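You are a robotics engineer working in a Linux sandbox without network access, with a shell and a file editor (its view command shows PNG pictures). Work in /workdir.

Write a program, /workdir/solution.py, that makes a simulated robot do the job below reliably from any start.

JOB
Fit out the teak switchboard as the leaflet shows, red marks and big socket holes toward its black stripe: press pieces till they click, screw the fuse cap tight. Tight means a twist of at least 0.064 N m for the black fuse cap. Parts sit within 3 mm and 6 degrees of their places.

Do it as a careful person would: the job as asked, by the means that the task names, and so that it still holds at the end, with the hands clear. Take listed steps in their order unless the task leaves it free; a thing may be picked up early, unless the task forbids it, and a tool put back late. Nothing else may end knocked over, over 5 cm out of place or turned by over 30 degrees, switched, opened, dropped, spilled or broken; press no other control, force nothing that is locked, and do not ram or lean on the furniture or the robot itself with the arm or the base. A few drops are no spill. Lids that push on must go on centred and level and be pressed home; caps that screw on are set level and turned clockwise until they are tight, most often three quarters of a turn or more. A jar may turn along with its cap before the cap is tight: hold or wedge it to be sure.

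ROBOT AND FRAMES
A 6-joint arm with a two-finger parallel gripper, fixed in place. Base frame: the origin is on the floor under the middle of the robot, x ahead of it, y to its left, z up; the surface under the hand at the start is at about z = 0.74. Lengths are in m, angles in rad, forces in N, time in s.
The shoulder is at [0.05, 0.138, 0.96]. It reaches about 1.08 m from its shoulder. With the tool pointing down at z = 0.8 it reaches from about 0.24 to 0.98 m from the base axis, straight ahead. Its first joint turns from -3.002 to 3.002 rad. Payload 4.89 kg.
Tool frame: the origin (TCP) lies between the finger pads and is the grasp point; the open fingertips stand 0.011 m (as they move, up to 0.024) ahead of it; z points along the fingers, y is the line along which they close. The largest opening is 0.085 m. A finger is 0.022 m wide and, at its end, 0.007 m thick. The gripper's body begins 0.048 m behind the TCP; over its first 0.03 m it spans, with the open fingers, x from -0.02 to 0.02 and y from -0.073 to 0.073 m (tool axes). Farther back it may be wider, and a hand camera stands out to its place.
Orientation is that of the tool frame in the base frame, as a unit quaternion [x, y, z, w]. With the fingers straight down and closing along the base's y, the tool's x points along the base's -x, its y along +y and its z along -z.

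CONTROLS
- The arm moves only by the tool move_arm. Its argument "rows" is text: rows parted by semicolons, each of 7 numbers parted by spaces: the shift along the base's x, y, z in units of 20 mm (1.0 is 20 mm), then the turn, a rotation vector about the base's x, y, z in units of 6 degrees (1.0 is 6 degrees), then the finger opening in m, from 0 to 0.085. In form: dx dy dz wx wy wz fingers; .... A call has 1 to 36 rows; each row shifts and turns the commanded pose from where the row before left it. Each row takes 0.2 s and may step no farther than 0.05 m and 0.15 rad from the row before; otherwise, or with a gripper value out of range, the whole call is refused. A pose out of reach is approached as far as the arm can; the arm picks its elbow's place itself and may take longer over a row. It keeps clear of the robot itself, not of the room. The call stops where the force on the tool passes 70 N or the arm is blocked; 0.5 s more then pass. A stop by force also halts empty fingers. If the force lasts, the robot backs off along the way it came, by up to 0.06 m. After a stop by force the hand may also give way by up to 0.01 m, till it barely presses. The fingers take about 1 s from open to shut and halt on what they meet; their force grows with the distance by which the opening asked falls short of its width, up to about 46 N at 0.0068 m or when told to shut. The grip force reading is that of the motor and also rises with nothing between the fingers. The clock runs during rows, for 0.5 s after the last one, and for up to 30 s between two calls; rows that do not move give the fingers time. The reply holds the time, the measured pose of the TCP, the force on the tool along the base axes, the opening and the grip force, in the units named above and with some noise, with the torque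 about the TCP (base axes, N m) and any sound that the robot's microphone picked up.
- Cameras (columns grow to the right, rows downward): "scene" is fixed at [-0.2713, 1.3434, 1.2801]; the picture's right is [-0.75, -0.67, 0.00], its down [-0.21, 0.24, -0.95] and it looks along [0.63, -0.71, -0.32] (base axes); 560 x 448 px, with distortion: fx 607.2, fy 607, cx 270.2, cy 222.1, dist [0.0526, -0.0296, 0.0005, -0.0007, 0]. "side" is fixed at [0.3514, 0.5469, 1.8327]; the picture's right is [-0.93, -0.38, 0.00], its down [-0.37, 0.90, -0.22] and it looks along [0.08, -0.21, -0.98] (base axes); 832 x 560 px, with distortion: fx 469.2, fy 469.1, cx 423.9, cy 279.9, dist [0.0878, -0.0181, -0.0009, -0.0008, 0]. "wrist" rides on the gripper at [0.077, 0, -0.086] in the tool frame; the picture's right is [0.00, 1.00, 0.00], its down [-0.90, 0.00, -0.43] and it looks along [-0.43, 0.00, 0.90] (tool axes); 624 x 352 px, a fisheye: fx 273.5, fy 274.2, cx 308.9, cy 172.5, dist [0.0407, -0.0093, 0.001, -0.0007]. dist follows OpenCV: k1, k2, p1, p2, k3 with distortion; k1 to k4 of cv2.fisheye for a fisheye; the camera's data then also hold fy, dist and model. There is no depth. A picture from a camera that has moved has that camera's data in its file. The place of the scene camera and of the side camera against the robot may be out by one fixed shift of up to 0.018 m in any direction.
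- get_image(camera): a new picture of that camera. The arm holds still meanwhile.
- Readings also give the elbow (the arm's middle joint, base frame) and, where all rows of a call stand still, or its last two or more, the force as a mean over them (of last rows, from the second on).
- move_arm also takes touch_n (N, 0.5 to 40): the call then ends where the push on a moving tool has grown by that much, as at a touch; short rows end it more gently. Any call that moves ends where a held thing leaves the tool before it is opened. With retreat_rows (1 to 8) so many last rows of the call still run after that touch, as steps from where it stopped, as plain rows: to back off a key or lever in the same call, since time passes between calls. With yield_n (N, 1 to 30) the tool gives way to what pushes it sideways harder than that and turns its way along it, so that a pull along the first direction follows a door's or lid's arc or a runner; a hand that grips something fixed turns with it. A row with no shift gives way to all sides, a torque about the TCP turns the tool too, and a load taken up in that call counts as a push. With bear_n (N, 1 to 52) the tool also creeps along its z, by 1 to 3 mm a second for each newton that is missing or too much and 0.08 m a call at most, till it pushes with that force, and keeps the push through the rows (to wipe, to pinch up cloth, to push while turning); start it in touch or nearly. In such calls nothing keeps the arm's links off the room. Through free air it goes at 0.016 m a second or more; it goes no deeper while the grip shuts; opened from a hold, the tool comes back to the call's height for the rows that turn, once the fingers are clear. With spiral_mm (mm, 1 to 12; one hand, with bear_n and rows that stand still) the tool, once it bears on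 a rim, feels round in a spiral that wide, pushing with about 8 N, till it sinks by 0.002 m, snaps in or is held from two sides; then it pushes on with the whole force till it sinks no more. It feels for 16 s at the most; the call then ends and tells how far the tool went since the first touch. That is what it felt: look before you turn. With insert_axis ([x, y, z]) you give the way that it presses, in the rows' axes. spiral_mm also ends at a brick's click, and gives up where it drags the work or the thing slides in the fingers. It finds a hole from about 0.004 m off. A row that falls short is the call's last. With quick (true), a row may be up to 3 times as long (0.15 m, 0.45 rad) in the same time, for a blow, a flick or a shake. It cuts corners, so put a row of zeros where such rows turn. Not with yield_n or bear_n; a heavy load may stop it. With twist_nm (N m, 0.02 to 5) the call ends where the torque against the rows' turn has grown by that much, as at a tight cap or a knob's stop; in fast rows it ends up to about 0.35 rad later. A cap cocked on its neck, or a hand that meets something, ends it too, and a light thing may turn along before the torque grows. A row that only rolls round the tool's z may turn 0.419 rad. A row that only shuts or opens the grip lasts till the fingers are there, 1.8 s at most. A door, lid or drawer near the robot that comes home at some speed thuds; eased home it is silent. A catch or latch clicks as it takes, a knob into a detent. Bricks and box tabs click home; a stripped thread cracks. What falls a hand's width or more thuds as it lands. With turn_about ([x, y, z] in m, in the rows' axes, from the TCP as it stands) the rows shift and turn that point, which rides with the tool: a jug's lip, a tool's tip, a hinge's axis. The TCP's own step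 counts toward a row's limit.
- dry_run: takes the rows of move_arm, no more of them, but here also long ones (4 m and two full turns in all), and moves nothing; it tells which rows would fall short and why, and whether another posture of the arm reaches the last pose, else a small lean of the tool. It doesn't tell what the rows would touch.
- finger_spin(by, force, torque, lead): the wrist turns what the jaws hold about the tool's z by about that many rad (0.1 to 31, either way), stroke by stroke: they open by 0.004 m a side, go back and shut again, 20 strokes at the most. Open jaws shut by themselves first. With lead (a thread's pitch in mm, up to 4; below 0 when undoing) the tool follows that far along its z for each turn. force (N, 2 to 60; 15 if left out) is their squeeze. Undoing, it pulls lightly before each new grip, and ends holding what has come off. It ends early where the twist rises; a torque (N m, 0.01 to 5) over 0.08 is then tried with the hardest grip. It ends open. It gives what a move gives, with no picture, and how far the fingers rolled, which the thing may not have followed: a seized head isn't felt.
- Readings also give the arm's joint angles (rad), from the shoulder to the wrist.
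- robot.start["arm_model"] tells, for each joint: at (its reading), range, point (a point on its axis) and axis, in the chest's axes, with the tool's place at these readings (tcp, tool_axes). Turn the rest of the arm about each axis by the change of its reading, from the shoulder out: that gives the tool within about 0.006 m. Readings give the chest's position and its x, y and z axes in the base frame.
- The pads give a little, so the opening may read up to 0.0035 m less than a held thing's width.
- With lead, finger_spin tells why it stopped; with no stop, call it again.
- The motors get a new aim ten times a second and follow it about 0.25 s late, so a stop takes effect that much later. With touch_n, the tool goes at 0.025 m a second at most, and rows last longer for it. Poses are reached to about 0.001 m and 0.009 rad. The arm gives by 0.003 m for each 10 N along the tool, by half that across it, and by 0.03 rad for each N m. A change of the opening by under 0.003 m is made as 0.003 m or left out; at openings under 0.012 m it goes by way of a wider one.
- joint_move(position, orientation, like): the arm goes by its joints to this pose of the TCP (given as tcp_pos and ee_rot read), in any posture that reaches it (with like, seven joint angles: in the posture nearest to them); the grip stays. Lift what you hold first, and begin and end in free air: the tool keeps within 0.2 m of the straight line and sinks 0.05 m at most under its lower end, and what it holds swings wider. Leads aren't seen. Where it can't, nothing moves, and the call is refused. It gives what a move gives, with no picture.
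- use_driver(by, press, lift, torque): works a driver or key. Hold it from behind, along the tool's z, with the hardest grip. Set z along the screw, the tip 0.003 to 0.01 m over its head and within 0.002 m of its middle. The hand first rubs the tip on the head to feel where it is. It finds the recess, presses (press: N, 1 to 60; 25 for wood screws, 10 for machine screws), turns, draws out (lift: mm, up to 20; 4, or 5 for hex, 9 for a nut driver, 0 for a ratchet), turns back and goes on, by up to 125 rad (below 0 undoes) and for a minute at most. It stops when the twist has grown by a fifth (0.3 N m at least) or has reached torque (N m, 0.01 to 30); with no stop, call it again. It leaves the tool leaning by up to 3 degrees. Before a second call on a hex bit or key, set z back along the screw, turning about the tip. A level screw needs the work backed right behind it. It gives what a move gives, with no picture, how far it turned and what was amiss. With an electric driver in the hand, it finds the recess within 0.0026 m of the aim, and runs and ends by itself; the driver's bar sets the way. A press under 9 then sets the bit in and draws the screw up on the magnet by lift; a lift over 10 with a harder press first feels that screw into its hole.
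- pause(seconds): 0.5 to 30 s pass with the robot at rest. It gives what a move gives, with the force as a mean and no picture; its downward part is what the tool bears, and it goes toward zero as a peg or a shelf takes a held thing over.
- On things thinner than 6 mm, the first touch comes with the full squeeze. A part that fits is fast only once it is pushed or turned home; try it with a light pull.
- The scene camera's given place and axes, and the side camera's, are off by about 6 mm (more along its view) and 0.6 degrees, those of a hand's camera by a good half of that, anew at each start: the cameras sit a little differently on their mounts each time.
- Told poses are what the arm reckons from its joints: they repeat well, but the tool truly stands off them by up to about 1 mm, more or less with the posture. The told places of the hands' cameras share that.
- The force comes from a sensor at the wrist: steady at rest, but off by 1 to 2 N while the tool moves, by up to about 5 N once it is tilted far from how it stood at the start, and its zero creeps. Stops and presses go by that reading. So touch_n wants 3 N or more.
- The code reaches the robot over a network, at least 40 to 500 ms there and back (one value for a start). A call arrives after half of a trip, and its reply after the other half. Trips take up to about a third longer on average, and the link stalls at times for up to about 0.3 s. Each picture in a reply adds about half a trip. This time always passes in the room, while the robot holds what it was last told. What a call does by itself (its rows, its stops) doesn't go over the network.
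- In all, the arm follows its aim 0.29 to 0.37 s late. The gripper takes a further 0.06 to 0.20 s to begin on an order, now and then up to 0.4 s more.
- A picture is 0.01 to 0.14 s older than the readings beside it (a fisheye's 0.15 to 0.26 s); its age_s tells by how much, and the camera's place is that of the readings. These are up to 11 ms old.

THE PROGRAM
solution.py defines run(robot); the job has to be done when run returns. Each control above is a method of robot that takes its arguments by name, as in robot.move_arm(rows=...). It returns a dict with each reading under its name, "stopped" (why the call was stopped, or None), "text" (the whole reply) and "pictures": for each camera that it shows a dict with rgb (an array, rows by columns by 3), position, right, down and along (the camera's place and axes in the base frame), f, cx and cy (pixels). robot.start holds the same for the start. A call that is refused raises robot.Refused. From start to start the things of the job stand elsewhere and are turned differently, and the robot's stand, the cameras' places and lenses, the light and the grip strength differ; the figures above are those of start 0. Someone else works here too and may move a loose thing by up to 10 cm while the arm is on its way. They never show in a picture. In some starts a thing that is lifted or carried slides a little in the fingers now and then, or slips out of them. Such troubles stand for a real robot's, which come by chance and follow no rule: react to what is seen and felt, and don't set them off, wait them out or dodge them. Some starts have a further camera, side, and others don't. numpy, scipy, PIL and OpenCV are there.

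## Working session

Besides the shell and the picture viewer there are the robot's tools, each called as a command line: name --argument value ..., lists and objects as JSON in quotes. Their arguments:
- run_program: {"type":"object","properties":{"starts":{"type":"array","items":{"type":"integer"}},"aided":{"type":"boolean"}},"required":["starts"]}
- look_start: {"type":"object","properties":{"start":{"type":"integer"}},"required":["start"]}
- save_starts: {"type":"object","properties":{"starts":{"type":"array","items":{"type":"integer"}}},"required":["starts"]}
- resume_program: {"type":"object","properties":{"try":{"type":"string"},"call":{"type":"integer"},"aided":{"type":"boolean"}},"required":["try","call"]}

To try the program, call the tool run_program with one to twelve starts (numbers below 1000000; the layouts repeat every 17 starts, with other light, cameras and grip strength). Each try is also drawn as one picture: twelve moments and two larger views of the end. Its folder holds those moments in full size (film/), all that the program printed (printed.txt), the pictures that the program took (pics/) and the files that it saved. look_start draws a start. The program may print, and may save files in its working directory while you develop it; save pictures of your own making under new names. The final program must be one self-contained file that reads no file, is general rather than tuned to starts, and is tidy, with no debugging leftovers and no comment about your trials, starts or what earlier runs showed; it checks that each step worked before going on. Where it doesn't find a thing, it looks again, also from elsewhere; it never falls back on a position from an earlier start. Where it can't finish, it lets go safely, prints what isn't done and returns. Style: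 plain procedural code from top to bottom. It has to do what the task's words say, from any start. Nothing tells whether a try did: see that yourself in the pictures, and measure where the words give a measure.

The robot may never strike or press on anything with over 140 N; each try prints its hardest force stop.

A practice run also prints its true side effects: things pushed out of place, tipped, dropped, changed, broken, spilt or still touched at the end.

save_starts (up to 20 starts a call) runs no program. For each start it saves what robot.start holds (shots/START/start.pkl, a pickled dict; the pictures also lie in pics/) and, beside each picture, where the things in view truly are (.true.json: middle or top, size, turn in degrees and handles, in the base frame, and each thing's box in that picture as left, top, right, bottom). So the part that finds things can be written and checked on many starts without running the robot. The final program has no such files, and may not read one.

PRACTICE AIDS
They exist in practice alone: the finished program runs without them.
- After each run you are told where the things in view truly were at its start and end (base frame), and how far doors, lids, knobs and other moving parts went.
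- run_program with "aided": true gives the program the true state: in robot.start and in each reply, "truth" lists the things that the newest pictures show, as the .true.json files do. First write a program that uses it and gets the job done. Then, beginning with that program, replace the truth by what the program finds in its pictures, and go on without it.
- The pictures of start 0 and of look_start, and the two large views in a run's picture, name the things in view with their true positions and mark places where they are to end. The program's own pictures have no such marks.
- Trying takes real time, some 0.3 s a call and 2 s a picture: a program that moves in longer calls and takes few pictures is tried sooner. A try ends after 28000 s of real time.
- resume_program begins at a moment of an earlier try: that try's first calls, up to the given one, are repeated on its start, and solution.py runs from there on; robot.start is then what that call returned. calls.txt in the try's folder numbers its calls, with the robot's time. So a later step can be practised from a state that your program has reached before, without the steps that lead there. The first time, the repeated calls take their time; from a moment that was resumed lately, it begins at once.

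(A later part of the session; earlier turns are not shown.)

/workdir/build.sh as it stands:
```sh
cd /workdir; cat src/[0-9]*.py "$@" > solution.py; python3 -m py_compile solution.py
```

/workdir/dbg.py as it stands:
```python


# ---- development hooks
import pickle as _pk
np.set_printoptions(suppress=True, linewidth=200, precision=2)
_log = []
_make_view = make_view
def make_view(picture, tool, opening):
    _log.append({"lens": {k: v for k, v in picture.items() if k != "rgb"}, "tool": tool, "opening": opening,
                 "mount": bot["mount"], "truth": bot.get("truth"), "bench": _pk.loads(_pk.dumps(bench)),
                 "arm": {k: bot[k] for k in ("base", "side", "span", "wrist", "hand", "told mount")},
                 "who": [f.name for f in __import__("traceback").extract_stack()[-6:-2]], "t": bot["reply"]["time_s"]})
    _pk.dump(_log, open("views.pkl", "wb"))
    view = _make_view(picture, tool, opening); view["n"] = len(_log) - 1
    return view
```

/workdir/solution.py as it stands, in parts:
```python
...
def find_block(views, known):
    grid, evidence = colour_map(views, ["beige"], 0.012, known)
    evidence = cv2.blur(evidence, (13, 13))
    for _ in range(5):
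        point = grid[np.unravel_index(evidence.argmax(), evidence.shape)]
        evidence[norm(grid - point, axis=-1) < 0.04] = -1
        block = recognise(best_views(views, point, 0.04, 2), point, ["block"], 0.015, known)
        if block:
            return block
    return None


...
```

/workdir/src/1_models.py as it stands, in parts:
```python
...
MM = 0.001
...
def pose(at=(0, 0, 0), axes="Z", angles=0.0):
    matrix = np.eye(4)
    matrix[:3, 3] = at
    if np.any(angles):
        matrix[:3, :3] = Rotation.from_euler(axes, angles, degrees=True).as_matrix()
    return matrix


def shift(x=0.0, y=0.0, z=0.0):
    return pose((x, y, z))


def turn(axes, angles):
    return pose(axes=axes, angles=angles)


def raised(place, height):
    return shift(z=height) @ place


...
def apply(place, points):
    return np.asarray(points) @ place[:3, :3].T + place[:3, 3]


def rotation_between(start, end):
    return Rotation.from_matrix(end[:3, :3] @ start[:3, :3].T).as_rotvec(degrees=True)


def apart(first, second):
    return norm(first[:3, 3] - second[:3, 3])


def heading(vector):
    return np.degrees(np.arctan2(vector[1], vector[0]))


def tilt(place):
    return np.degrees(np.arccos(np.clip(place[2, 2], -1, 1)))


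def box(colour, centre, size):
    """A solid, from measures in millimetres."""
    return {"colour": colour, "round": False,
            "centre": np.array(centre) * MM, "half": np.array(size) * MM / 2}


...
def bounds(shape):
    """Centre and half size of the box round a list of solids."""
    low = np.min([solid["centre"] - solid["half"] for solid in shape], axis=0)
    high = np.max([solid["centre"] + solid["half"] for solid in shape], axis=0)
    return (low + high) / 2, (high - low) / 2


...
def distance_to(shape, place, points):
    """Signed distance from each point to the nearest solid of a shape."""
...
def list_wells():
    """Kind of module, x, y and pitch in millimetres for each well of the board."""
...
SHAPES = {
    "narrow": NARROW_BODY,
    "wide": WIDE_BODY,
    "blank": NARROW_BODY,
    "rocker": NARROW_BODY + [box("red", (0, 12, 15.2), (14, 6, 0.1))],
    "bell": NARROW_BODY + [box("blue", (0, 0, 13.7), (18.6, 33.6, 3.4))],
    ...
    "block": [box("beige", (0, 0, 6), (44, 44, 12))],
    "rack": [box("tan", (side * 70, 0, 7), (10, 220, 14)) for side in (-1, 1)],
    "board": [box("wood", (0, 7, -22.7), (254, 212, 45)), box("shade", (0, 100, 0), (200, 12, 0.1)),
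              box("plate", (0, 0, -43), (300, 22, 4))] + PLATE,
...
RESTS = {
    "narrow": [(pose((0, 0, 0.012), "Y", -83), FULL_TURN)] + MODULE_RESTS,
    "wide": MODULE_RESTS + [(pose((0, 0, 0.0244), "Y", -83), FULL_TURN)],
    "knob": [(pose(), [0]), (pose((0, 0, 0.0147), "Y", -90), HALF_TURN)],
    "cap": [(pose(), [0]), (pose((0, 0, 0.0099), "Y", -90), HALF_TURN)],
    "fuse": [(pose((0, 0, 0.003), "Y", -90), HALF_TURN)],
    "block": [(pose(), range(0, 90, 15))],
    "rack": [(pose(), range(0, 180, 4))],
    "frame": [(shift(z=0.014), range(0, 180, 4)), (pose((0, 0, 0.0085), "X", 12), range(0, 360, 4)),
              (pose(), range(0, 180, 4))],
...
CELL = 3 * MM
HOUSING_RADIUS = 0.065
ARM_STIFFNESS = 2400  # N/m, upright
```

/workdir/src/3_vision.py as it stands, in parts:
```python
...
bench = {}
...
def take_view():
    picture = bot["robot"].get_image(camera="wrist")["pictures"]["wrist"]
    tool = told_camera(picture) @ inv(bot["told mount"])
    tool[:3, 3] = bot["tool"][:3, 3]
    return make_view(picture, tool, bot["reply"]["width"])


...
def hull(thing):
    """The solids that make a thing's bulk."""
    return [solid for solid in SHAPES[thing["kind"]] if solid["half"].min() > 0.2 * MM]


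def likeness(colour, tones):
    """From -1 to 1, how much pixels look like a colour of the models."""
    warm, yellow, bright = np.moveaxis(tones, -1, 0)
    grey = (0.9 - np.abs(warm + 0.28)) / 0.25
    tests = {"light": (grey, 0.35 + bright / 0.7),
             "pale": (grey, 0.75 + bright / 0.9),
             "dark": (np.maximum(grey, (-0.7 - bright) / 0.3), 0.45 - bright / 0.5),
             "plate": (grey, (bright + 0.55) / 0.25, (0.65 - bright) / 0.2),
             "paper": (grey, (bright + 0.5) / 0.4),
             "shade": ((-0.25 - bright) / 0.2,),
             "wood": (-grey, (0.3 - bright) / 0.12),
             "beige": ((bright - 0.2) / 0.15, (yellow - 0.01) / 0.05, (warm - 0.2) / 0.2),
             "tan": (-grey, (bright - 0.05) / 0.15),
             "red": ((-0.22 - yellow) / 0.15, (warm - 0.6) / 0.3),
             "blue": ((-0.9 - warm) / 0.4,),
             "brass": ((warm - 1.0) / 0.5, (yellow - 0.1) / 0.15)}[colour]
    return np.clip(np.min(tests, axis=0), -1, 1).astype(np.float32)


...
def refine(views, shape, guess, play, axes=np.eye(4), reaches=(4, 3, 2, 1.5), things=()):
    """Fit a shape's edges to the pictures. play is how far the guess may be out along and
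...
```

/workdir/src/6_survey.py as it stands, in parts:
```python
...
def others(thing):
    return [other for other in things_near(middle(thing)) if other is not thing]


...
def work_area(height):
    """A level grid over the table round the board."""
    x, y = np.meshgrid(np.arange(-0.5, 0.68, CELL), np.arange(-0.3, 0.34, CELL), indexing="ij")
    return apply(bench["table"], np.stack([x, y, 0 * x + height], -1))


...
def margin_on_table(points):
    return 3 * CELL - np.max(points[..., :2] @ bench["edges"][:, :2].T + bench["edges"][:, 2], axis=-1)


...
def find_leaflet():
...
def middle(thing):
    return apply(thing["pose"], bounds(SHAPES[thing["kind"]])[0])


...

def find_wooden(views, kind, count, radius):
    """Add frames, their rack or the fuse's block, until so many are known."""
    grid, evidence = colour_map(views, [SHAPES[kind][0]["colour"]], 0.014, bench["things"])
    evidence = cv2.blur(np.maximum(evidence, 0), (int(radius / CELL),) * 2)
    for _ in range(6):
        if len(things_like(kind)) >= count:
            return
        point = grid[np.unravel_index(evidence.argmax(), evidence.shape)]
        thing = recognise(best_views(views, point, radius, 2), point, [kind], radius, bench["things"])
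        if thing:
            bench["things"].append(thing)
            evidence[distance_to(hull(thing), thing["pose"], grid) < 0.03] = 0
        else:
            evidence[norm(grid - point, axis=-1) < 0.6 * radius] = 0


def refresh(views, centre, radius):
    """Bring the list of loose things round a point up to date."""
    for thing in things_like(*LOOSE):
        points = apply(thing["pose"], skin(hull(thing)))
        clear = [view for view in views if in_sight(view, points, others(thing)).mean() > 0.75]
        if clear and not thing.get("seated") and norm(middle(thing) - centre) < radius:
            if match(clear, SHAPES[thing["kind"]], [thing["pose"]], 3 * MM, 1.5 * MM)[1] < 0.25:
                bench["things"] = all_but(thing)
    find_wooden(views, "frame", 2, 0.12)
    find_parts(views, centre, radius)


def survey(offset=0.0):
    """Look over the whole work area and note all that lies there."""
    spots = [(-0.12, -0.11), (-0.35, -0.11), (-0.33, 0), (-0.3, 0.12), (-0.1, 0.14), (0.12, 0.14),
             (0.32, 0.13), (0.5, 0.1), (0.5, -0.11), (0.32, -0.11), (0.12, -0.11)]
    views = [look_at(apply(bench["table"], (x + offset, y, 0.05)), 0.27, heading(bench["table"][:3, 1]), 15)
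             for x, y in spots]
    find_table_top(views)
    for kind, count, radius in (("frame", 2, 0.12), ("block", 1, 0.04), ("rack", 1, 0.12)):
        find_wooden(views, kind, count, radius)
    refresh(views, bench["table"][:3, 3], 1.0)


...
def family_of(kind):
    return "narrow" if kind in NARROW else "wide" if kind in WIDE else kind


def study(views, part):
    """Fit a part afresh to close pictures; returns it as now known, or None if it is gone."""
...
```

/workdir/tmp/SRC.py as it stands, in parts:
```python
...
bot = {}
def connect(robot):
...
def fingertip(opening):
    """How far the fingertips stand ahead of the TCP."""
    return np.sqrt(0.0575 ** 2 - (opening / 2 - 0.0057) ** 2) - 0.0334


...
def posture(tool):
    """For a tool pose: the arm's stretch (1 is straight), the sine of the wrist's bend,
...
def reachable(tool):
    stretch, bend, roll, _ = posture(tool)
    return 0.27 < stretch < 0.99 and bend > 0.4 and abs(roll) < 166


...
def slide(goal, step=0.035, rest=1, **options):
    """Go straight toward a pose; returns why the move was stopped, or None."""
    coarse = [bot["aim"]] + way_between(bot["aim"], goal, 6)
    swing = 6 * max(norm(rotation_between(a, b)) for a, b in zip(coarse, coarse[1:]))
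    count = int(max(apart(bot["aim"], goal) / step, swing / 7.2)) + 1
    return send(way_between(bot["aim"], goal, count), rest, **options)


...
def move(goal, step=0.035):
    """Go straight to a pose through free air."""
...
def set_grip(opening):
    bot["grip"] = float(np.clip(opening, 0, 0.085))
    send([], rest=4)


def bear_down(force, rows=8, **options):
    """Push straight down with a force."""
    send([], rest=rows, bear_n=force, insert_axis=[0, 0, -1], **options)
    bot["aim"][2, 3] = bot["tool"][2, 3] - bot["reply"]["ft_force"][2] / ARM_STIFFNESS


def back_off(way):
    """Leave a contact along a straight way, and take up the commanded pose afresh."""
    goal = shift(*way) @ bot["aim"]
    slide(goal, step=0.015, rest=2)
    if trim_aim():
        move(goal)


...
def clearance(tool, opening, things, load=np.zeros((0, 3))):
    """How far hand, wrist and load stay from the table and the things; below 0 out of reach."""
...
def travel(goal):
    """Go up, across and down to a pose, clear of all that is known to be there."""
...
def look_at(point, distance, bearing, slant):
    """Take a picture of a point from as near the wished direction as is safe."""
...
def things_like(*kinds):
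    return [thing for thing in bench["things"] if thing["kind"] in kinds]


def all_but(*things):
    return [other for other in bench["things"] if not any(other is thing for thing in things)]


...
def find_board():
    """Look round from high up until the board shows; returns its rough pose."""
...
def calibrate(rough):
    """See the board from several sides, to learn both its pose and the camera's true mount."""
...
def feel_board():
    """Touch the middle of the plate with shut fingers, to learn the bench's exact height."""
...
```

```bash
cd /workdir; 
python3 - <<'E'
s=open('src/1_models.py').read()
s=s.replace('''    "rack": [box("tan", (side * 70, 0, 7), (10, 220, 14)) for side in (-1, 1)],\n''','').replace('''    "rack": [(pose(), range(0, 180, 4))],\n''','')
open('src/1_models.py','w').write(s)
s=open('src/3_vision.py').read()
s=s.replace('''             "tan": (-grey, (bright - 0.05) / 0.15),\n''','').replace('(-0.9 - warm) / 0.4','(-0.45 - warm) / 0.4')
open('src/3_vision.py','w').write(s)
s=open('src/6_survey.py').read()
s=s.replace('''    for kind, count, radius in (("frame", 2, 0.12), ("block", 1, 0.04), ("rack", 1, 0.12)):
        find_wooden(views, kind, count, radius)
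''','''    find_beige(views, "frame", 2, 0.12)
    find_beige(views, "block", 1, 0.04)
''').replace('    find_wooden(views, "frame", 2, 0.12)\n','').replace('find_wooden','find_beige').replace("frames, their rack or","frames or").replace('[SHAPES[kind][0]["colour"]]','["beige"]')
s+='''

def inspect(part):
    """Look at a part closely from two sides; returns it as now known, or None if it is gone."""
    point, face = middle(part), part["pose"][:3, 2]
    bearing = heading(-face) if abs(face[2]) < 0.7 else heading(point)
    distance = 0.23 if part["kind"] == "frame" else 0.18
    views = [look_at(point, distance, bearing, 40)]
    views.append(look_at(point, distance, bearing + np.copysign(50, posture(bot["tool"])[2]), 20))
    found = study(views, part)
    if not found:
        views = [look_at(point + step * bench["table"][:3, 1], 0.3, heading(bench["table"][:3, 1]), 15)
                 for step in (-0.06, 0.06)]
        find_beige(views, "frame", 2, 0.12)
    refresh(views, point, 0.16)
    return found
'''
open('src/6_survey.py','w').write(s)
E
cat > src/7_handle.py <<'E'


# ---------------------------------------------------------------- handling

def grasps_for(kind):
    """The ways to hold a part, best first, each as the tool's pose on it and the width held.
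    A family of grasps is a middle, the axes, the width, the depth and the leans to try."""
    centre, half = bounds(SHAPES[kind])
    if kind == "frame":
        families = [((x * MM, 0, 3.4 * MM), pose(), 2 * half[1], 2 * MM - abs(lean) * 0.06 * MM, [lean])
                    for lean in (0, 15, -15, 30, -30, 40, -40) for x in (0, 30, -30, 60, -60, 95, -95)]
    elif kind in ("knob", "cap", "fuse"):
        height = {"knob": 5, "cap": 9, "fuse": 22}[kind] * MM
        families = [((0, 0, height + 4 * MM), turn("Z", angle), 2 * half[0], 4 * MM, leans)
                    for leans in ([0], [40, -40], [90, -90, 135, -135, 180]) for angle in range(0, 180, 30)]
    else:
        leans = [0, 33, -33, 40, -40, 27, -27, 83, -83, 60, -60, 110, -110, 130, -130, 180]
        families = [((0, 0, 6 * MM), pose(), 2 * half[1], 3.5 * MM, leans),
                    ((0, 0, 6 * MM), turn("Z", 90), 2 * half[0], 3.5 * MM, leans)]
        families += [(centre, turn("ZX", (angle, 90)), 2 * half[2], 3 * MM, [90, -90]) for angle in (0, 90)]
    return [(pose(point) @ axes @ turn("Y", lean) @ pose((0, 0, fingertip(width) - depth), "ZY", (flip, 180)),
             round(width, 4))
            for point, axes, width, depth, leans in families for lean in leans for flip in (180, 0)]


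def opening_for(place, grasp, things):
    """The opening with which the hand can reach, grip and lift a part at a place, or None."""
    tool, width = place @ grasp[0], grasp[1]
    if tilt(tool) < 118 or any(clearance(raised(tool, lift), width, things) < MM
                               for lift in (0, 0.02, 0.05, 0.11)):
        return None
    way = [tool @ shift(z=-back) for back in (0, 0.015, 0.03, APPROACH)]
    way += [raised(way[-1], lift) for lift in (0.03, 0.08)]
    for slack in (0.016, 0.008):
        opening = min(round(width + slack, 3), 0.085)
        if all(clearance(step, opening, things) > 1.5 * MM for step in way):
            return opening
    return None


def release_height(seat, grasp, limit, things):
    """How near to its seat a part can be brought with a grasp; None if not within the limit."""
    for height in np.arange(2 * MM, limit + MM, 2 * MM):
        tool = raised(seat, height) @ grasp[0]
        if tilt(tool) > 135 and reachable(raised(tool, 0.08)) and all(
                clearance(tool, opening, things) > MM for opening in (grasp[1], loose_opening(grasp[1]))):
            return height
    return None


def loose_opening(width):
    return min(round(width + 0.011, 3), 0.085)


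def free_spots(point, things):
    """A few open spots of the table, the nearest to a point first."""
    grid = work_area(0)[::5, ::5].reshape(-1, 3)
    room = np.min([margin_on_table(grid)] + [distance_to(hull(thing), thing["pose"], grid)
                                             for thing in things], axis=0)
    x, y, _ = apply(inv(bench["table"]), grid).T
    usable = (room > 0.045) & (x > -0.15) & (y < 0.15) & (np.abs(norm(grid[:, :2], axis=1) - 0.62) < 0.2)
    cost = norm(grid - point, axis=1) - 6 * np.minimum(room, 0.08)
    spots = []
    for spot in grid[usable][np.argsort(cost[usable])]:
        if all(norm(spot - other) > 0.07 for other in spots):
            spots.append(spot)
    return spots[:6]


def stages_for(part, things):
    """Places on the table where a part could be set down, the least turned first."""
    for spot in free_spots(part["pose"][:3, 3], things):
        places = [pose(spot, "Z", angle) @ rest @ turn("Z", flip) for angle in range(0, 360, 30)
                  for rest, _ in RESTS[family_of(part["kind"])] for flip in (0, 180) if tilt(rest) < 100]
        yield from sorted(places, key=lambda place: norm(rotation_between(part["pose"], place)))


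def plan(part, seats, limit):
    """A grasp on a part, and the seat it can go to with that grasp. Failing that, a place
    on the table from which it can be taken better. Returns grasp, place and release height."""
    things, grasps = all_but(part), grasps_for(part["kind"])
    picks = [grasp for grasp in grasps if opening_for(part["pose"], grasp, things)]
    if not picks:
        return None
    ends = [(grasp, seat, release_height(seat, grasp, limit, things)) for grasp in grasps for seat in seats]
    ends = [end for end in ends if end[2]]
    direct = [end for end in ends if any(end[0] is grasp for grasp in picks)]
    if direct and part["kind"] not in ("narrow", "wide"):
        return min(direct[:4], key=lambda end: tilt(end[0][0]) * -20 + sum(
            abs(posture(place @ end[0][0])[2]) for place in (part["pose"], end[1])))
    best, most = None, 0
    for stage in stages_for(part, things):
        grasp = next((grasp for grasp in picks if opening_for(stage, grasp, things)), None)
        if grasp and any(opening_for(stage, end[0], things) for end in ends):
            return grasp, stage, None
        choice = sum(bool(opening_for(stage, other, things)) for other in grasps) if grasp else 0
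        if choice > most:
            best, most = (grasp, stage, None), choice
    return best


def pick(part, grasp):
    """Take a last look at a part from between the open fingers, grip it and lift it."""
    bot["grip"] = opening_for(part["pose"], grasp, all_but(part))
    tool = part["pose"] @ grasp[0]
    travel(tool @ shift(z=-APPROACH))
    place, support = refine([take_view()], SHAPES[part["kind"]], part["pose"],
                            (2, 2, 0.1, 0.1, 0.1, 3), things=others(part))
    print("pre", round(support, 2), (place - part["pose"])[:3, 3] / MM)
    if support < 0.5 or apart(place, part["pose"]) > 2.5 * MM:
        raise RuntimeError(f"the {part['kind']} is no longer where it was")
    stopped = slide(tool, touch_n=8)
    if stopped and apart(bot["tool"], tool) > 2 * MM:
        back_off(-APPROACH * tool[:3, 2])
        raise RuntimeError(f"the fingers met something on the way to the {part['kind']}")
    opening = bot["grip"]
    set_grip(grasp[1] - 0.012)
    print("shut", bot["reply"]["width"], bot["reply"]["grasp_force"], bot["reply"]["ft_force"], stopped)
    if not -4 * MM < bot["reply"]["width"] - grasp[1] < 2 * MM:
        set_grip(opening)
        back_off(-APPROACH * tool[:3, 2])
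        raise RuntimeError(f"the fingers missed the {part['kind']}")
    bench["things"] = all_but(part)
    bot["held"] = {**part, "grasp": grasp[0], "width": grasp[1]}
    back_off((0, 0, 0.04))


def check_grasp():
    """See how the held part sits in the fingers, and allow for any slide."""
    held, view = bot["held"], take_view()
    expected = view["tool"] @ inv(held["grasp"])
    place, support = refine([view], SHAPES[held["kind"]], expected, (2, 0.3, 2, 0.5, 4, 0.5), view["tool"])
    print("hand", round(support, 2), (inv(expected) @ place)[:3, 3] / MM,
          rotation_between(np.eye(4), inv(expected) @ place))


def let_go(place, **notes):
    """Open the fingers round the held part, note where it is left and draw the hand away."""
    held = bot["held"]
    set_grip(loose_opening(held["width"]))
    bot["held"] = None
    part = {"kind": held["kind"], "pose": place, **notes}
    bench["things"].append(part)
    back_off((0, 0, 0.035))
    return part


def put_down(place):
    tool = place @ bot["held"]["grasp"]
    travel(raised(tool, 0.015))
    slide(raised(tool, -0.003), step=2 * MM, touch_n=4)
    return let_go(place)


def fetch(kind, seats, limit):
    """Get a part of a kind into the hand, held so that it can go to one of the seats.
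    Returns that seat, and how near to it the fingers can bring the part."""
    for _ in range(30):
        loose = [part for part in things_like(kind, family_of(kind)) if not part.get("seated")]
        if not loose:
            break
        part = min(loose, key=lambda part: (part.get("snags", 0), part["kind"] != kind,
                                            apart(part["pose"], bot["tool"])))
        snags = part.get("snags", 0)
        part = inspect(part)
        print("seen", part and (part["kind"], round(part["support"], 2)))
        if not part or part["kind"] not in (kind, family_of(kind)):
            continue
        part["snags"] = snags + 1
        step = plan(part, seats, limit) if part["kind"] == kind or snags else None
        if step:
            grasp, place, height = step
            print("plan", round(180 - tilt(grasp[0])), grasp[1], height)
            pick(part, grasp)
            if height:
                return place, height
            put_down(place)
    raise RuntimeError(f"no {kind} is to be had")
E
cat > src/8_job.py <<'E'


# ---------------------------------------------------------------- the job

def height_over(tool):
    return bot["tool"][2, 3] - tool[2, 3]


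def lower_onto(seat, rim, height):
    """Lower the held part past the rim of its seat to a height, feeling for the way in."""
    travel(raised(seat, rim + 0.02) @ bot["held"]["grasp"])
    for _ in range(2):
        check_grasp()
        tool = seat @ bot["held"]["grasp"]
        move(raised(tool, rim + 0.005))
        slide(raised(tool, height), step=3 * MM, touch_n=10)
        print("down", (bot["tool"] - tool)[:3, 3] / MM, bot["reply"]["ft_force"])
        if height_over(tool) > height + 3 * MM:
            bear_down(10, spiral_mm=5)
            print("spiral", (bot["tool"] - tool)[:3, 3] / MM, bot["reply"]["ft_force"], bot["reply"]["text"][-200:])
        if height_over(tool) < height + 3 * MM:
            return
        back_off((0, 0, 0.03))
    raise RuntimeError(f"the {bot['held']['kind']} does not go in")


def press(top, opening):
    """Press with the fingertips on a part whose top is to end at a pose, until it clicks."""
    tools = [top @ pose((0, 0, fingertip(opening)), "ZY", (flip, 180)) for flip in (0, 180)]
    roll = posture(bot["tool"])[2]
    tool = min(filter(reachable, tools), key=lambda tool: abs(posture(tool)[2] - roll))
    bot["grip"] = opening
    move(raised(tool, 0.035))
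    slide(raised(tool, -0.002), touch_n=6)
    print("touch", (bot["tool"] - tool)[:3, 3] / MM, bot["heard"].split())
    if height_over(tool) < 0.011:
        for force in (25, 40, 52):
            bear_down(force)
            print("bear", force, (bot["tool"] - tool)[:3, 3] / MM, bot["reply"]["ft_force"], bot["heard"].split())
            if "snap" in bot["heard"]:
                break
    proud = height_over(tool)
    back_off((0, 0, 0.03 + tool[2, 3] - bot["aim"][2, 3]))
    return proud


def fit_module(kind, x, y):
    seat = bench["board"] @ shift(x * MM, y * MM)
    seats = [seat] if kind in ("rocker", "socket") else [seat, seat @ turn("Z", 180)]
    seat, height = fetch(kind, seats, 0.01)
    bot["heard"] = ""
    lower_onto(seat, 0.02, height)
    part = let_go(seat)
    proud = press(raised(seat, 0.012), 0.037)
    if "snap" not in bot["heard"] or abs(proud) > 1.5 * MM:
        raise RuntimeError(f"the {kind} did not click home")
    part["seated"] = True
E
cat >> dbg.py <<'E'
_calls = [0]
class _Count:
    def __init__(s, r): s.r = r; s.start = r.start; s.Refused = r.Refused
    def __getattr__(s, n):
        f = getattr(s.r, n)
        def g(**k):
            _calls[0] += 1
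            return f(**k)
        return g
def snap(name):
    st = {k: v for k, v in bot.items() if k not in ("robot", "reply")}
    st["reply"] = {k: v for k, v in bot["reply"].items() if k != "pictures"}
    _pk.dump((st, bench), open(f"state_{_calls[0]}.pkl", "wb"))
    print(f"== {name} call {_calls[0]} t {bot['reply']['time_s']}")
_out = open("log.txt", "w", buffering=1)
_print = print
def print(*a, **k): _print(*a, file=_out, **k)
E
cat > e3.py <<'E'
def run(robot):
    connect(_Count(robot))
    calibrate(find_board());feel_board();find_leaflet();survey()
    print([t['kind'] for t in bench['things']])
    for kind in ("socket","rocker","regulator","blank","bell","holder","lamp"):
        for k,x,y,_ in list_wells():
            if k==kind:
                snap(kind)
                for i in range(2):
                    try: fit_module(k,x,y);break
                    except RuntimeError as e:
                        print('ERR',e,bot['reply']['text']);_print('ERR',e)
                        if bot['held']: take_view();return
    snap('end')
E
sh build.sh dbg.py e3.py
```

```text
(no output)
```

run_program --starts '[0,3]'

```text
start 0: the program crashed; ended at 127 s after 66 calls; force stops 0; side effects: none; picture: runs/009_start0/film.png
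truly, at the start (base frame, m): cartridge fuse middle [0.47, 0.68, 0.756], turned -90.0 degrees; socket module middle [0.571, 0.189, 0.756], turned -130.0 degrees; socket module middle [0.405, 0.123, 0.756], turned -12.0 degrees; rocker switch module middle [0.817, 0.125, 0.752], turned 64.0 degrees; rocker switch module middle [0.553, 0.057, 0.752], turned -161.0 degrees; rocker switch module middle [0.422, 0.367, 0.752], turned -120.0 degrees; rocker switch module middle [0.434, 0.207, 0.752], turned 137.0 degrees; rocker switch module middle [0.577, -0.055, 0.752], turned 74.0 degrees; rocker switch module middle [0.397, 0.044, 0.752], turned -10.0 degrees; fan regulator middle [0.399, 0.292, 0.761], turned 76.0 degrees; blue bell push middle [0.459, 0.27, 0.752], turned -175.0 degrees; blank module middle [0.681, 0.165, 0.752], turned -83.0 degrees; red pilot lamp middle [0.687, 0.027, 0.752], turned -166.0 degrees; fuse holder middle [0.467, -0.017, 0.752], turned -118.0 degrees; beige cover frame middle [0.705, 0.705, 0.757], turned -90.0 degrees; beige cover frame middle [0.591, 0.726, 0.757], turned -89.0 degrees
truly, at the end (base frame, m): cartridge fuse middle [0.47, 0.68, 0.756], turned -90.0 degrees; socket module middle [0.571, 0.189, 0.756], turned -130.0 degrees; socket module middle [0.405, 0.123, 0.756], turned -12.0 degrees; rocker switch module middle [0.817, 0.125, 0.752], turned 64.0 degrees; rocker switch module middle [0.553, 0.057, 0.752], turned -161.0 degrees; rocker switch module middle [0.422, 0.367, 0.752], turned -120.0 degrees; rocker switch module middle [0.434, 0.207, 0.752], turned 137.0 degrees; rocker switch module middle [0.577, -0.055, 0.752], turned 74.0 degrees; rocker switch module middle [0.397, 0.044, 0.752], turned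 -10.0 degrees; fan regulator middle [0.399, 0.292, 0.761], turned 76.0 degrees; blue bell push middle [0.459, 0.27, 0.752], turned -175.0 degrees; blank module middle [0.681, 0.165, 0.752], turned -83.0 degrees; red pilot lamp middle [0.687, 0.027, 0.752], turned -166.0 degrees; fuse holder middle [0.467, -0.017, 0.752], turned -118.0 degrees; beige cover frame middle [0.705, 0.705, 0.757], turned -90.0 degrees; beige cover frame middle [0.591, 0.726, 0.757], turned -89.0 degrees
Traceback (most recent call last):
  File "solution.py", line 1236, in run
    try: fit_module(k,x,y);break
         ~~~~~~~~~~^^^^^^^
  File "solution.py", line 1187, in fit_module
    seat, height = fetch(kind, seats, 0.01)
                   ~~~~~^^^^^^^^^^^^^^^^^^^
  File "solution.py", line 1129, in fetch
    step = plan(part, seats, limit) if part["kind"] == kind or snags else None
           ~~~~^^^^^^^^^^^^^^^^^^^^
  File "solution.py", line 1041, in plan
    picks = [grasp for grasp in grasps if opening_for(part["pose"], grasp, things)]
                                          ~~~~~~~~~~~^^^^^^^^^^^^^^^^^^^^^^^^^^^^^
  File "solution.py", line 991, in opening_for
    way = [tool @ shift(z=-back) for back in (0, 0.015, 0.03, APPROACH)]
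                                                              ^^^^^^^^
NameError: name 'APPROACH' is not defined

start 3: the program crashed; ended at 95 s after 60 calls; force stops 0; side effects: none; picture: runs/009_start3/film.png
truly, at the start (base frame, m): cartridge fuse middle [0.52, 0.58, 0.756], turned -90.0 degrees; socket module middle [0.721, -0.213, 0.756], turned 36.0 degrees; socket module middle [0.616, -0.017, 0.756], turned 150.0 degrees; rocker switch module middle [0.816, 0.059, 0.752], turned 7.0 degrees; rocker switch module middle [0.783, -0.007, 0.752], turned -104.0 degrees; rocker switch module middle [0.448, 0.308, 0.752], turned 24.0 degrees; rocker switch module middle [0.474, 0.143, 0.752], turned -171.0 degrees; rocker switch module middle [0.482, -0.081, 0.752], turned -130.0 degrees; rocker switch module middle [0.697, -0.084, 0.752], turned -7.0 degrees; fan regulator middle [0.523, -0.196, 0.761], turned -119.0 degrees; blue bell push middle [0.593, 0.13, 0.752], turned 149.0 degrees; blank module middle [0.629, -0.139, 0.752], turned 57.0 degrees; red pilot lamp middle [0.81, 0.24, 0.752], turned -82.0 degrees; fuse holder middle [0.671, 0.112, 0.752], turned -27.0 degrees; beige cover frame middle [0.787, 0.619, 0.752], turned -93.0 degrees; beige cover frame middle [0.652, 0.626, 0.757], turned -92.0 degrees
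truly, at the end (base frame, m): cartridge fuse middle [0.52, 0.58, 0.756], turned -90.0 degrees; socket module middle [0.721, -0.213, 0.756], turned 36.0 degrees; socket module middle [0.616, -0.017, 0.756], turned 150.0 degrees; rocker switch module middle [0.816, 0.059, 0.752], turned 7.0 degrees; rocker switch module middle [0.783, -0.007, 0.752], turned -104.0 degrees; rocker switch module middle [0.448, 0.308, 0.752], turned 24.0 degrees; rocker switch module middle [0.474, 0.143, 0.752], turned -171.0 degrees; rocker switch module middle [0.482, -0.081, 0.752], turned -130.0 degrees; rocker switch module middle [0.697, -0.084, 0.752], turned -7.0 degrees; fan regulator middle [0.523, -0.196, 0.761], turned -119.0 degrees; blue bell push middle [0.593, 0.13, 0.752], turned 149.0 degrees; blank module middle [0.629, -0.139, 0.752], turned 57.0 degrees; red pilot lamp middle [0.81, 0.24, 0.752], turned -82.0 degrees; fuse holder middle [0.671, 0.112, 0.752], turned -27.0 degrees; beige cover frame middle [0.787, 0.619, 0.752], turned -93.0 degrees; beige cover frame middle [0.652, 0.626, 0.757], turned -92.0 degrees
Traceback (most recent call last):
  File "solution.py", line 1236, in run
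    try: fit_module(k,x,y);break
         ~~~~~~~~~~^^^^^^^
  File "solution.py", line 1187, in fit_module
    seat, height = fetch(kind, seats, 0.01)
                   ~~~~~^^^^^^^^^^^^^^^^^^^
  File "solution.py", line 1129, in fetch
    step = plan(part, seats, limit) if part["kind"] == kind or snags else None
           ~~~~^^^^^^^^^^^^^^^^^^^^
  File "solution.py", line 1041, in plan
    picks = [grasp for grasp in grasps if opening_for(part["pose"], grasp, things)]
                                          ~~~~~~~~~~~^^^^^^^^^^^^^^^^^^^^^^^^^^^^^
  File "solution.py", line 991, in opening_for
    way = [tool @ shift(z=-back) for back in (0, 0.015, 0.03, APPROACH)]
                                                              ^^^^^^^^
NameError: name 'APPROACH' is not defined
```

```bash
cd /workdir; cut -c1-170 runs/009_start0/log.txt | head -150
```

```text
['board', 'leaflet', 'frame', 'frame', 'block', 'wide', 'knob', 'narrow', 'wide', 'wide', 'narrow', 'narrow', 'narrow', 'narrow', 'narrow', 'narrow', 'narrow', 'narrow', 
== socket call 51 t 83.5
seen ('regulator', np.float64(0.84))
seen ('socket', np.float64(0.97))
```

```bash
cd /workdir; sed -i 's/^HOUSING_RADIUS = 0.065/APPROACH = 0.045\nHOUSING_RADIUS = 0.065/' src/1_models.py
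cat > lint.py <<'E'
import dis,builtins,sys,os,types
os.chdir('/workdir/tmp');src=open('../solution.py').read();g={};c=compile(src,'s','exec');exec(c,g);used=set()
def walk(c):
    for i in dis.get_instructions(c):
        if i.opname in('LOAD_GLOBAL','LOAD_NAME'):
            used.add(i.argval)
            if i.argval not in g and not hasattr(builtins,i.argval): print('UNDEFINED',i.argval,c.co_name)
    for k in c.co_consts:
        if isinstance(k,types.CodeType): walk(k)
walk(c);print('unused:',[k for k in g if k not in used and k[0]!='_' and k!='run'],len(src.splitlines()),'lines')
E
echo 'cd /workdir; cat src/[0-9]*.py "$@" > solution.py; python3 lint.py' > build.sh; sh build.sh dbg.py e3.py
```

```text
unused: [] 1241 lines
```

run_program --starts '[0,3]'

```text
start 0: the program ran to its end; ended at 535 s after 260 calls; force stops 0; side effects: sb switch is still touched; picture: runs/010_start0/film.png
truly, at the start (base frame, m): cartridge fuse middle [0.47, 0.68, 0.756], turned -90.0 degrees; socket module middle [0.571, 0.189, 0.756], turned -130.0 degrees; socket module middle [0.405, 0.123, 0.756], turned -12.0 degrees; rocker switch module middle [0.817, 0.125, 0.752], turned 64.0 degrees; rocker switch module middle [0.553, 0.057, 0.752], turned -161.0 degrees; rocker switch module middle [0.422, 0.367, 0.752], turned -120.0 degrees; rocker switch module middle [0.434, 0.207, 0.752], turned 137.0 degrees; rocker switch module middle [0.577, -0.055, 0.752], turned 74.0 degrees; rocker switch module middle [0.397, 0.044, 0.752], turned -10.0 degrees; fan regulator middle [0.399, 0.292, 0.761], turned 76.0 degrees; blue bell push middle [0.459, 0.27, 0.752], turned -175.0 degrees; blank module middle [0.681, 0.165, 0.752], turned -83.0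 degrees; red pilot lamp middle [0.687, 0.027, 0.752], turned -166.0 degrees; fuse holder middle [0.467, -0.017, 0.752], turned -118.0 degrees; beige cover frame middle [0.705, 0.705, 0.757], turned -90.0 degrees; beige cover frame middle [0.591, 0.726, 0.757], turned -89.0 degrees
truly, at the end (base frame, m): cartridge fuse middle [0.47, 0.68, 0.756], turned -90.0 degrees; socket module middle [0.643, 0.335, 0.781], turned -90.0 degrees; socket module middle [0.643, 0.41, 0.781], turned -90.0 degrees; rocker switch module middle [0.817, 0.125, 0.752], turned 64.0 degrees; rocker switch module middle [0.553, 0.057, 0.752], turned -161.0 degrees; rocker switch module middle [0.643, 0.373, 0.783], turned -90.0 degrees; rocker switch module middle [0.643, 0.371, 0.817], turned -90.0 degrees; rocker switch module middle [0.643, 0.448, 0.783], turned -90.0 degrees; rocker switch module middle [0.397, 0.044, 0.752], turned -10.0 degrees; fan regulator middle [0.399, 0.292, 0.761], turned 76.0 degrees; blue bell push middle [0.459, 0.27, 0.752], turned -175.0 degrees; blank module middle [0.681, 0.165, 0.752], turned -83.0 degrees; red pilot lamp middle [0.687, 0.027, 0.752], turned -166.0 degrees; fuse holder middle [0.467, -0.017, 0.752], turned -118.0 degrees; beige cover frame middle [0.705, 0.705, 0.757], turned -90.0 degrees; beige cover frame middle [0.591, 0.726, 0.757], turned -89.0 degrees
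ERR the rocker did not click home
ERR the arm does not reach its aim

start 3: the program ran to its end; ended at 160 s after 98 calls; force stops 0; side effects: none; picture: runs/010_start3/film.png
truly, at the start (base frame, m): cartridge fuse middle [0.52, 0.58, 0.756], turned -90.0 degrees; socket module middle [0.721, -0.213, 0.756], turned 36.0 degrees; socket module middle [0.616, -0.017, 0.756], turned 150.0 degrees; rocker switch module middle [0.816, 0.059, 0.752], turned 7.0 degrees; rocker switch module middle [0.783, -0.007, 0.752], turned -104.0 degrees; rocker switch module middle [0.448, 0.308, 0.752], turned 24.0 degrees; rocker switch module middle [0.474, 0.143, 0.752], turned -171.0 degrees; rocker switch module middle [0.482, -0.081, 0.752], turned -130.0 degrees; rocker switch module middle [0.697, -0.084, 0.752], turned -7.0 degrees; fan regulator middle [0.523, -0.196, 0.761], turned -119.0 degrees; blue bell push middle [0.593, 0.13, 0.752], turned 149.0 degrees; blank module middle [0.629, -0.139, 0.752], turned 57.0 degrees; red pilot lamp middle [0.81, 0.24, 0.752], turned -82.0 degrees; fuse holder middle [0.671, 0.112, 0.752], turned -27.0 degrees; beige cover frame middle [0.787, 0.619, 0.752], turned -93.0 degrees; beige cover frame middle [0.652, 0.626, 0.757], turned -92.0 degrees
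truly, at the end (base frame, m): cartridge fuse middle [0.52, 0.58, 0.756], turned -90.0 degrees; socket module middle [0.725, -0.188, 0.756], turned 32.0 degrees; socket module middle [0.693, 0.31, 0.781], turned -90.0 degrees; rocker switch module middle [0.816, 0.059, 0.752], turned 7.0 degrees; rocker switch module middle [0.783, -0.007, 0.752], turned -104.0 degrees; rocker switch module middle [0.448, 0.308, 0.752], turned 24.0 degrees; rocker switch module middle [0.474, 0.143, 0.752], turned -171.0 degrees; rocker switch module middle [0.482, -0.081, 0.752], turned -130.0 degrees; rocker switch module middle [0.697, -0.084, 0.752], turned -7.0 degrees; fan regulator middle [0.523, -0.196, 0.761], turned -119.0 degrees; blue bell push middle [0.593, 0.13, 0.752], turned 149.0 degrees; blank module middle [0.629, -0.139, 0.752], turned 57.0 degrees; red pilot lamp middle [0.81, 0.24, 0.752], turned -82.0 degrees; fuse holder middle [0.671, 0.112, 0.752], turned -27.0 degrees; beige cover frame middle [0.787, 0.619, 0.752], turned -93.0 degrees; beige cover frame middle [0.652, 0.626, 0.757], turned -92.0 degrees
ERR stopped in row 4: the held thing left the tool; the commanded pose is now the measured one
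```

```bash
cd /workdir; sed 's/np.float64//g' runs/010_start0/log.txt | cut -c1-170 | head -90
```

```text
['board', 'leaflet', 'frame', 'frame', 'block', 'wide', 'knob', 'narrow', 'wide', 'narrow', 'narrow', 'wide', 'narrow', 'narrow', 'narrow', 'narrow', 'narrow', 'narrow', 
== socket call 51 t 83.2
seen ('regulator', (0.91))
seen ('socket', (0.93))
plan 0 0.045 0.002
pre 0.98 [-0.21  0.17 -0.02]
shut 0.0449 46.1 [0.1, 0.0, 0.6] None
hand 0.88 [ 0.59  0.09 -0.97] [ 0.14 -0.85 -0.02]
down [-0.05 -0.17  2.03] [0.2, 0.2, 0.1]
touch [-0.05 -0.17  1.56] []
bear 25 [0.75 0.13 0.96] [-3.4, -1.0, 24.5] []
bear 40 [ 2.45 -0.37 -0.24] [-5.0, -4.8, 41.1] ['snap']
== socket call 86 t 176.1
seen ('socket', (0.8))
plan 0 0.045 0.002
pre 0.94 [-0.27 -0.12 -0.03]
shut 0.0449 46.3 [0.6, 0.1, 1.5] None
hand 0.82 [-0.73 -0.08 -1.19] [-0.29  0.93  0.05]
down [0.43 0.03 1.93] [-0.3, 0.4, 0.3]
touch [-0.27 -0.07  1.56] []
bear 25 [ 0.53 -0.17  0.36] [-5.2, -2.8, 24.5] ['snap']
== rocker call 113 t 229.5
seen ('blank', (0.86))
seen ('lamp', (0.86))
seen ('rocker', (0.88))
plan 33 0.045 0.008
pre 0.88 [-0.05  0.12 -0.02]
shut 0.0449 45.7 [0.0, -0.5, -0.6] None
hand 0.67 [-0.34 -0.05 -0.57] [ 0.06 -1.66 -0.01]
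down [0.36 0.29 9.64] [-0.2, 0.0, 3.6]
touch [-0.04 -0.37  6.46] []
bear 25 [ 0.66 -0.47  0.26] [-5.7, -3.5, 25.9] ['snap']
== rocker call 156 t 325.7
seen None
seen ('rocker', (0.85))
plan 83 0.045 None
pre 0.69 [0.22 0.47 0.  ]
shut 0.0449 45.9 [0.4, 0.0, 1.4] None
seen ('rocker', (0.93))
plan 40 0.045 0.01
pre 0.82 [-0.21 -0.11 -0.02]
shut 0.0452 45.7 [0.0, -0.2, 1.1] None
hand 0.93 [-0.79 -0.05  0.  ] [-0.01  1.61 -0.01]
down [ 0.34 -0.14 12.96] [-0.8, -0.3, 6.1]
touch [-0.26  0.53 12.46] []
ERR the rocker did not click home time_s: 453.0
tcp_pos: [0.6432, 0.3721, 0.85]
ee_rot: [-0.707, 0.708, -0.001, -0.001]
ft_force: [0.2, -0.2, -0.3]
mean force: [0.04, -0.34, -0.4]
torque: [0.02, 0.02, -0.01]
width: 0.0368
grasp_force: 0.1
joint angles: [0.374, 0.627, 0.0, 1.515, 2.142, 1.571, -1.196]
elbow: [0.2901, 0.0969, 1.3041]
joints allow a turn about the tool's z of: [4.189, -1.745]
chest position: [0.0, -0.0, 0.9601]
chest axes: [[1.0, 0.0, 0.0], [0.0, 1.0, 0.0], [0.0, 0.0, 1.0]]
seen None
seen ('bell', (0.77))
seen ('rocker', (0.88))
plan 33 0.045 0.008
pre 0.8 [ 0.1  -0.09  0.  ]
shut 0.0452 46.1 [0.5, -1.1, 0.0] None
hand 0.86 [-0.32 -0.02 -0.49] [0.12 0.41 0.05]
ERR the arm does not reach its aim time_s: 534.3
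tcp_pos: [0.6431, 0.3618, 0.8327]
ee_rot: [0.678, -0.677, -0.2, -0.206]
ft_force: [-12.9, -3.7, 48.5]
torque: [0.78, -0.12, 0.12]
width: 0.0456
grasp_force: 45.8
joint angles: [0.159, 0.611, 0.0, 1.777, 2.499, 1.0, -1.379]
elbow: [0.2988, 0.0461, 1.3081]
joints allow a turn about the tool's z of: [4.363, -1.571]
chest position: [-0.0013, -0.0007, 0.9598]
chest axes: [[1.0, 0.0, 0.0014], [0.0, 1.0, 0.0007], [-0.0014, -0.0007, 1.0]]
```

```bash
cd /workdir
sed -n 41,75p runs/006_start0/printed.txt | cut -c1-140; tail -8 runs/010_start3/calls.txt | cut -c1-260; grep -v '^[a-z_ ]*:' runs/010_start3/log.txt | tail -14 | cut -c1-120
```

```text
   in 123.5 [ 0. -2. 19.] [-0.4  0.3  0. ] F [0.3, -0.7, 0.3] 0.0449 45.7 TOUCH 
above 0 0 126.3 [ 0.1 -0.8 23.9] [-0.4  0.3  0. ] F [-0.1, 0.3, -1.2] 0.0449 46.1  
   in 130.7 [0.1 0.1 6. ] [-0.5  0.4  0.1] F [0.5, 0.6, -0.5] 0.0449 45.9 TOUCH 
('rocker switch module', [0.643, 0.373, 0.79], -90.0, 0, [0.772, 0.807])
ptouch 143.0 [-0.1 -0.2  6.7] [ 0.6 -0.4 -0.2] F [0.1, 0.5, 1.3] 0.0356 0.4 TOUCH 
press 144.5 [-0.2 -0.2  6.6] [ 0.6 -0.4 -0.2] F [-1.0, -0.2, 7.2] 0.0356 0.1  
press 146.2 [0.  0.  5.9] [ 0.6 -0.4 -0.3] F [-2.2, -0.3, 11.7] 0.036 1.9  
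press 147.7 [-0.2 -0.2  4.2] [ 0.6 -0.4 -0.3] F [-3.2, -0.8, 14.9] 0.0364 3.3  
press 149.3 [-0.2 -0.3  4.1] [ 0.6 -0.4 -0.3] F [-4.2, -1.6, 19.6] 0.0368 4.2  
press 151.8 [ 0.1 -0.6 -0.2] [ 0.  -0.3 -0.3] F [-0.2, -1.5, 15.2] 0.0364 1.8  {'heard': 'snap'}
press 153.4 [ 0.1 -1.  -0.4] [ 0.2 -0.3 -0.3] F [-1.1, -1.6, 21.8] 0.0364 3.0  
press 155.8 [ 0.1 -1.3  0.2] [ 0.2 -0.2 -0.3] F [-2.6, -2.8, 29.5] 0.0341 5.2  
press 157.3 [ 0.1 -1.   0. ] [ 0.1 -0.2 -0.3] F [-4.0, -3.7, 34.3] 0.0345 6.8  
('rocker switch module', [0.643, 0.373, 0.783], -90.0, 0, [0.765, 0.801])
____________________________________________________________________________________________________________________________________________
91 150.2 s move_arm
92 150.3 s get_image
93 153.0 s move_arm
94 155.1 s move_arm
95 156.8 s move_arm
96 158.2 s move_arm
97 159.5 s move_arm
98 159.5 s get_image
shut 0.0448 57.0 [-0.6, 0.1, 0.7] None
hand 0.8 [-0.39 -0.21 -0.7 ] [-0.06 -0.33 -0.11]
down [-0.47  0.16  2.53] [-0.1, 0.8, 0.0]
touch [ 0.03 -0.04  1.46] []
bear 25 [0.83 0.06 0.76] [-5.9, -1.3, 25.5] []
bear 40 [ 1.13  0.16 -0.44] [-4.8, -1.5, 38.3] ['snap']
== socket call 80 t 129.8
seen ('socket', np.float64(0.84))
plan 0 0.045 0.002
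pre 0.98 [-0.18  0.6  -0.01]
shut 0.0448 56.7 [-0.1, 0.5, 1.7] None
ERR stopped in row 4: the held thing left the tool; the commanded pose is now the measured one time_s: 159.5
joints allow a turn about the tool's z of: [3.491, -2.443]
stopped in row 4: the held thing left the tool; the commanded pose is now the measured one
```

```bash
cd /workdir; cat > resume.sh <<'E'
# usage: sh resume.sh TRYDIR CALL script
cd /workdir; python3 - "$1" "$2" > tmp/state.py <<'P'
import sys,base64
print("_STATE=%r\n_calls[0]=%s"%(base64.b64encode(open(f"runs/{sys.argv[1]}/state_{sys.argv[2]}.pkl","rb").read()),sys.argv[2]))
print('''def restore(robot):
    st,b=_pk.loads(__import__("base64").b64decode(_STATE));bot.update(st);bench.update(b);bot["robot"]=_Count(robot)
''')
P
sh build.sh dbg.py tmp/state.py $3
E
sed -i 's/^np.set_printoptions(suppress=True, linewidth=200, precision=2)/np.set_printoptions(suppress=True, linewidth=200, precision=2, legacy="1.25")/' dbg.py
cat > e4.py <<'E'
def run(robot):
    restore(robot)
    seat=bench['board']@shift(.0375,.043)
    seat,h=fetch('rocker',[seat],.01)
    travel(raised(seat,.04)@bot['held']['grasp']);snap('hover')
    tool=seat@bot['held']['grasp'];R=seat[:3,:3].T
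    def rep(n):
        r=bot['reply'];P=inv(seat)@bot['tool']@inv(bot['held']['grasp'])
        F=R@r['mean force'];T=R@r['torque']+np.cross((inv(seat)@bot['tool'])[:3,3],F)
        print(n,P[:3,3]*1e3,rotation_between(np.eye(4),P),'F',F,'T',T*1e3)
    move(raised(tool,.025));rep('free')
    for z in (20,17,15,13,11,9,7):
        slide(raised(tool,z*MM),rest=3);rep(z)
    for x,y in ((1,0),(-1,0),(0,1),(0,-1),(2,0),(-2,0),(0,0)):
        slide(seat@shift(x*MM,y*MM,.007)@bot['held']['grasp'],rest=3);rep((x,y))
    take_view()
    let_go(seat);look_at(seat[:3,3],.15,heading(seat[:3,1]),45)
E
sh resume.sh 010_start0 156 e4.py
```

```text
unused: ['connect', 'find_board', 'calibrate', 'feel_board', 'find_leaflet', 'survey', 'fit_module'] 1249 lines
```

resume_program --try "010_start0" --call 156

```text
start 0: the program crashed; ended at 440 s after 52 calls; force stops 0; side effects: sb switch is still touched; picture: runs/011_start0/film.png
truly, at the start (base frame, m): cartridge fuse middle [0.47, 0.68, 0.756], turned -90.0 degrees; socket module middle [0.571, 0.189, 0.756], turned -130.0 degrees; socket module middle [0.405, 0.123, 0.756], turned -12.0 degrees; rocker switch module middle [0.817, 0.125, 0.752], turned 64.0 degrees; rocker switch module middle [0.553, 0.057, 0.752], turned -161.0 degrees; rocker switch module middle [0.422, 0.367, 0.752], turned -120.0 degrees; rocker switch module middle [0.434, 0.207, 0.752], turned 137.0 degrees; rocker switch module middle [0.577, -0.055, 0.752], turned 74.0 degrees; rocker switch module middle [0.397, 0.044, 0.752], turned -10.0 degrees; fan regulator middle [0.399, 0.292, 0.761], turned 76.0 degrees; blue bell push middle [0.459, 0.27, 0.752], turned -175.0 degrees; blank module middle [0.681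, 0.165, 0.752], turned -83.0 degrees; red pilot lamp middle [0.687, 0.027, 0.752], turned -166.0 degrees; fuse holder middle [0.467, -0.017, 0.752], turned -118.0 degrees; beige cover frame middle [0.705, 0.705, 0.757], turned -90.0 degrees; beige cover frame middle [0.591, 0.726, 0.757], turned -89.0 degrees
truly, at the end (base frame, m): cartridge fuse middle [0.47, 0.68, 0.756], turned -90.0 degrees; socket module middle [0.643, 0.335, 0.781], turned -90.0 degrees; socket module middle [0.643, 0.41, 0.781], turned -90.0 degrees; rocker switch module middle [0.817, 0.125, 0.752], turned 64.0 degrees; rocker switch module middle [0.553, 0.057, 0.752], turned -161.0 degrees; rocker switch module middle [0.643, 0.372, 0.807], turned -90.0 degrees; rocker switch module middle [0.434, 0.207, 0.752], turned 137.0 degrees; rocker switch module middle [0.643, 0.448, 0.783], turned -90.0 degrees; rocker switch module middle [0.397, 0.044, 0.752], turned -10.0 degrees; fan regulator middle [0.399, 0.292, 0.761], turned 76.0 degrees; blue bell push middle [0.459, 0.27, 0.752], turned -175.0 degrees; blank module middle [0.681, 0.165, 0.752], turned -83.0 degrees; red pilot lamp middle [0.687, 0.027, 0.752], turned -166.0 degrees; fuse holder middle [0.467, -0.017, 0.752], turned -118.0 degrees; beige cover frame middle [0.705, 0.705, 0.757], turned -90.0 degrees; beige cover frame middle [0.591, 0.726, 0.757], turned -89.0 degrees
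Traceback (most recent call last):
  File "solution.py", line 1243, in run
    move(raised(tool,.025));rep('free')
                            ~~~^^^^^^^^
  File "solution.py", line 1241, in rep
    F=R@r['mean force'];T=R@r['torque']+np.cross((inv(seat)@bot['tool'])[:3,3],F)
        ~^^^^^^^^^^^^^^
KeyError: 'mean force'
```

```bash
cd /workdir; cat $(ls -d runs/* | tail -1)/log.txt | cut -c1-150
```

```text
seen None
seen ('rocker', 0.83)
plan 83 0.045 None
pre 0.6 [ 0.24  0.76 -0.01]
shut 0.0449 45.9 [0.2, 0.1, 1.3] None
seen ('rocker', 0.88)
plan 40 0.045 0.01
pre 0.85 [ 0.06  0.05 -0.01]
shut 0.0449 46.2 [-0.4, 0.2, 1.1] None
== hover call 207 t 438.2
```

```bash
cd /workdir; tail -2 runs/011_start0/calls.txt; python3 - <<'E'
s=open('e4.py').read()
s=s.replace("    seat,h=fetch('rocker',[seat],.01)\n    travel(raised(seat,.04)@bot['held']['grasp']);snap('hover')\n","").replace("r['mean force']","r.get('mean force',r['ft_force'])")
open('e4.py','w').write(s)
E
sh resume.sh 011_start0 207 e4.py
```

```text
207 438.2 s move_arm
208 439.6 s move_arm
unused: ['connect', 'find_board', 'calibrate', 'feel_board', 'find_leaflet', 'survey', 'fit_module', 'snap'] 1247 lines
```

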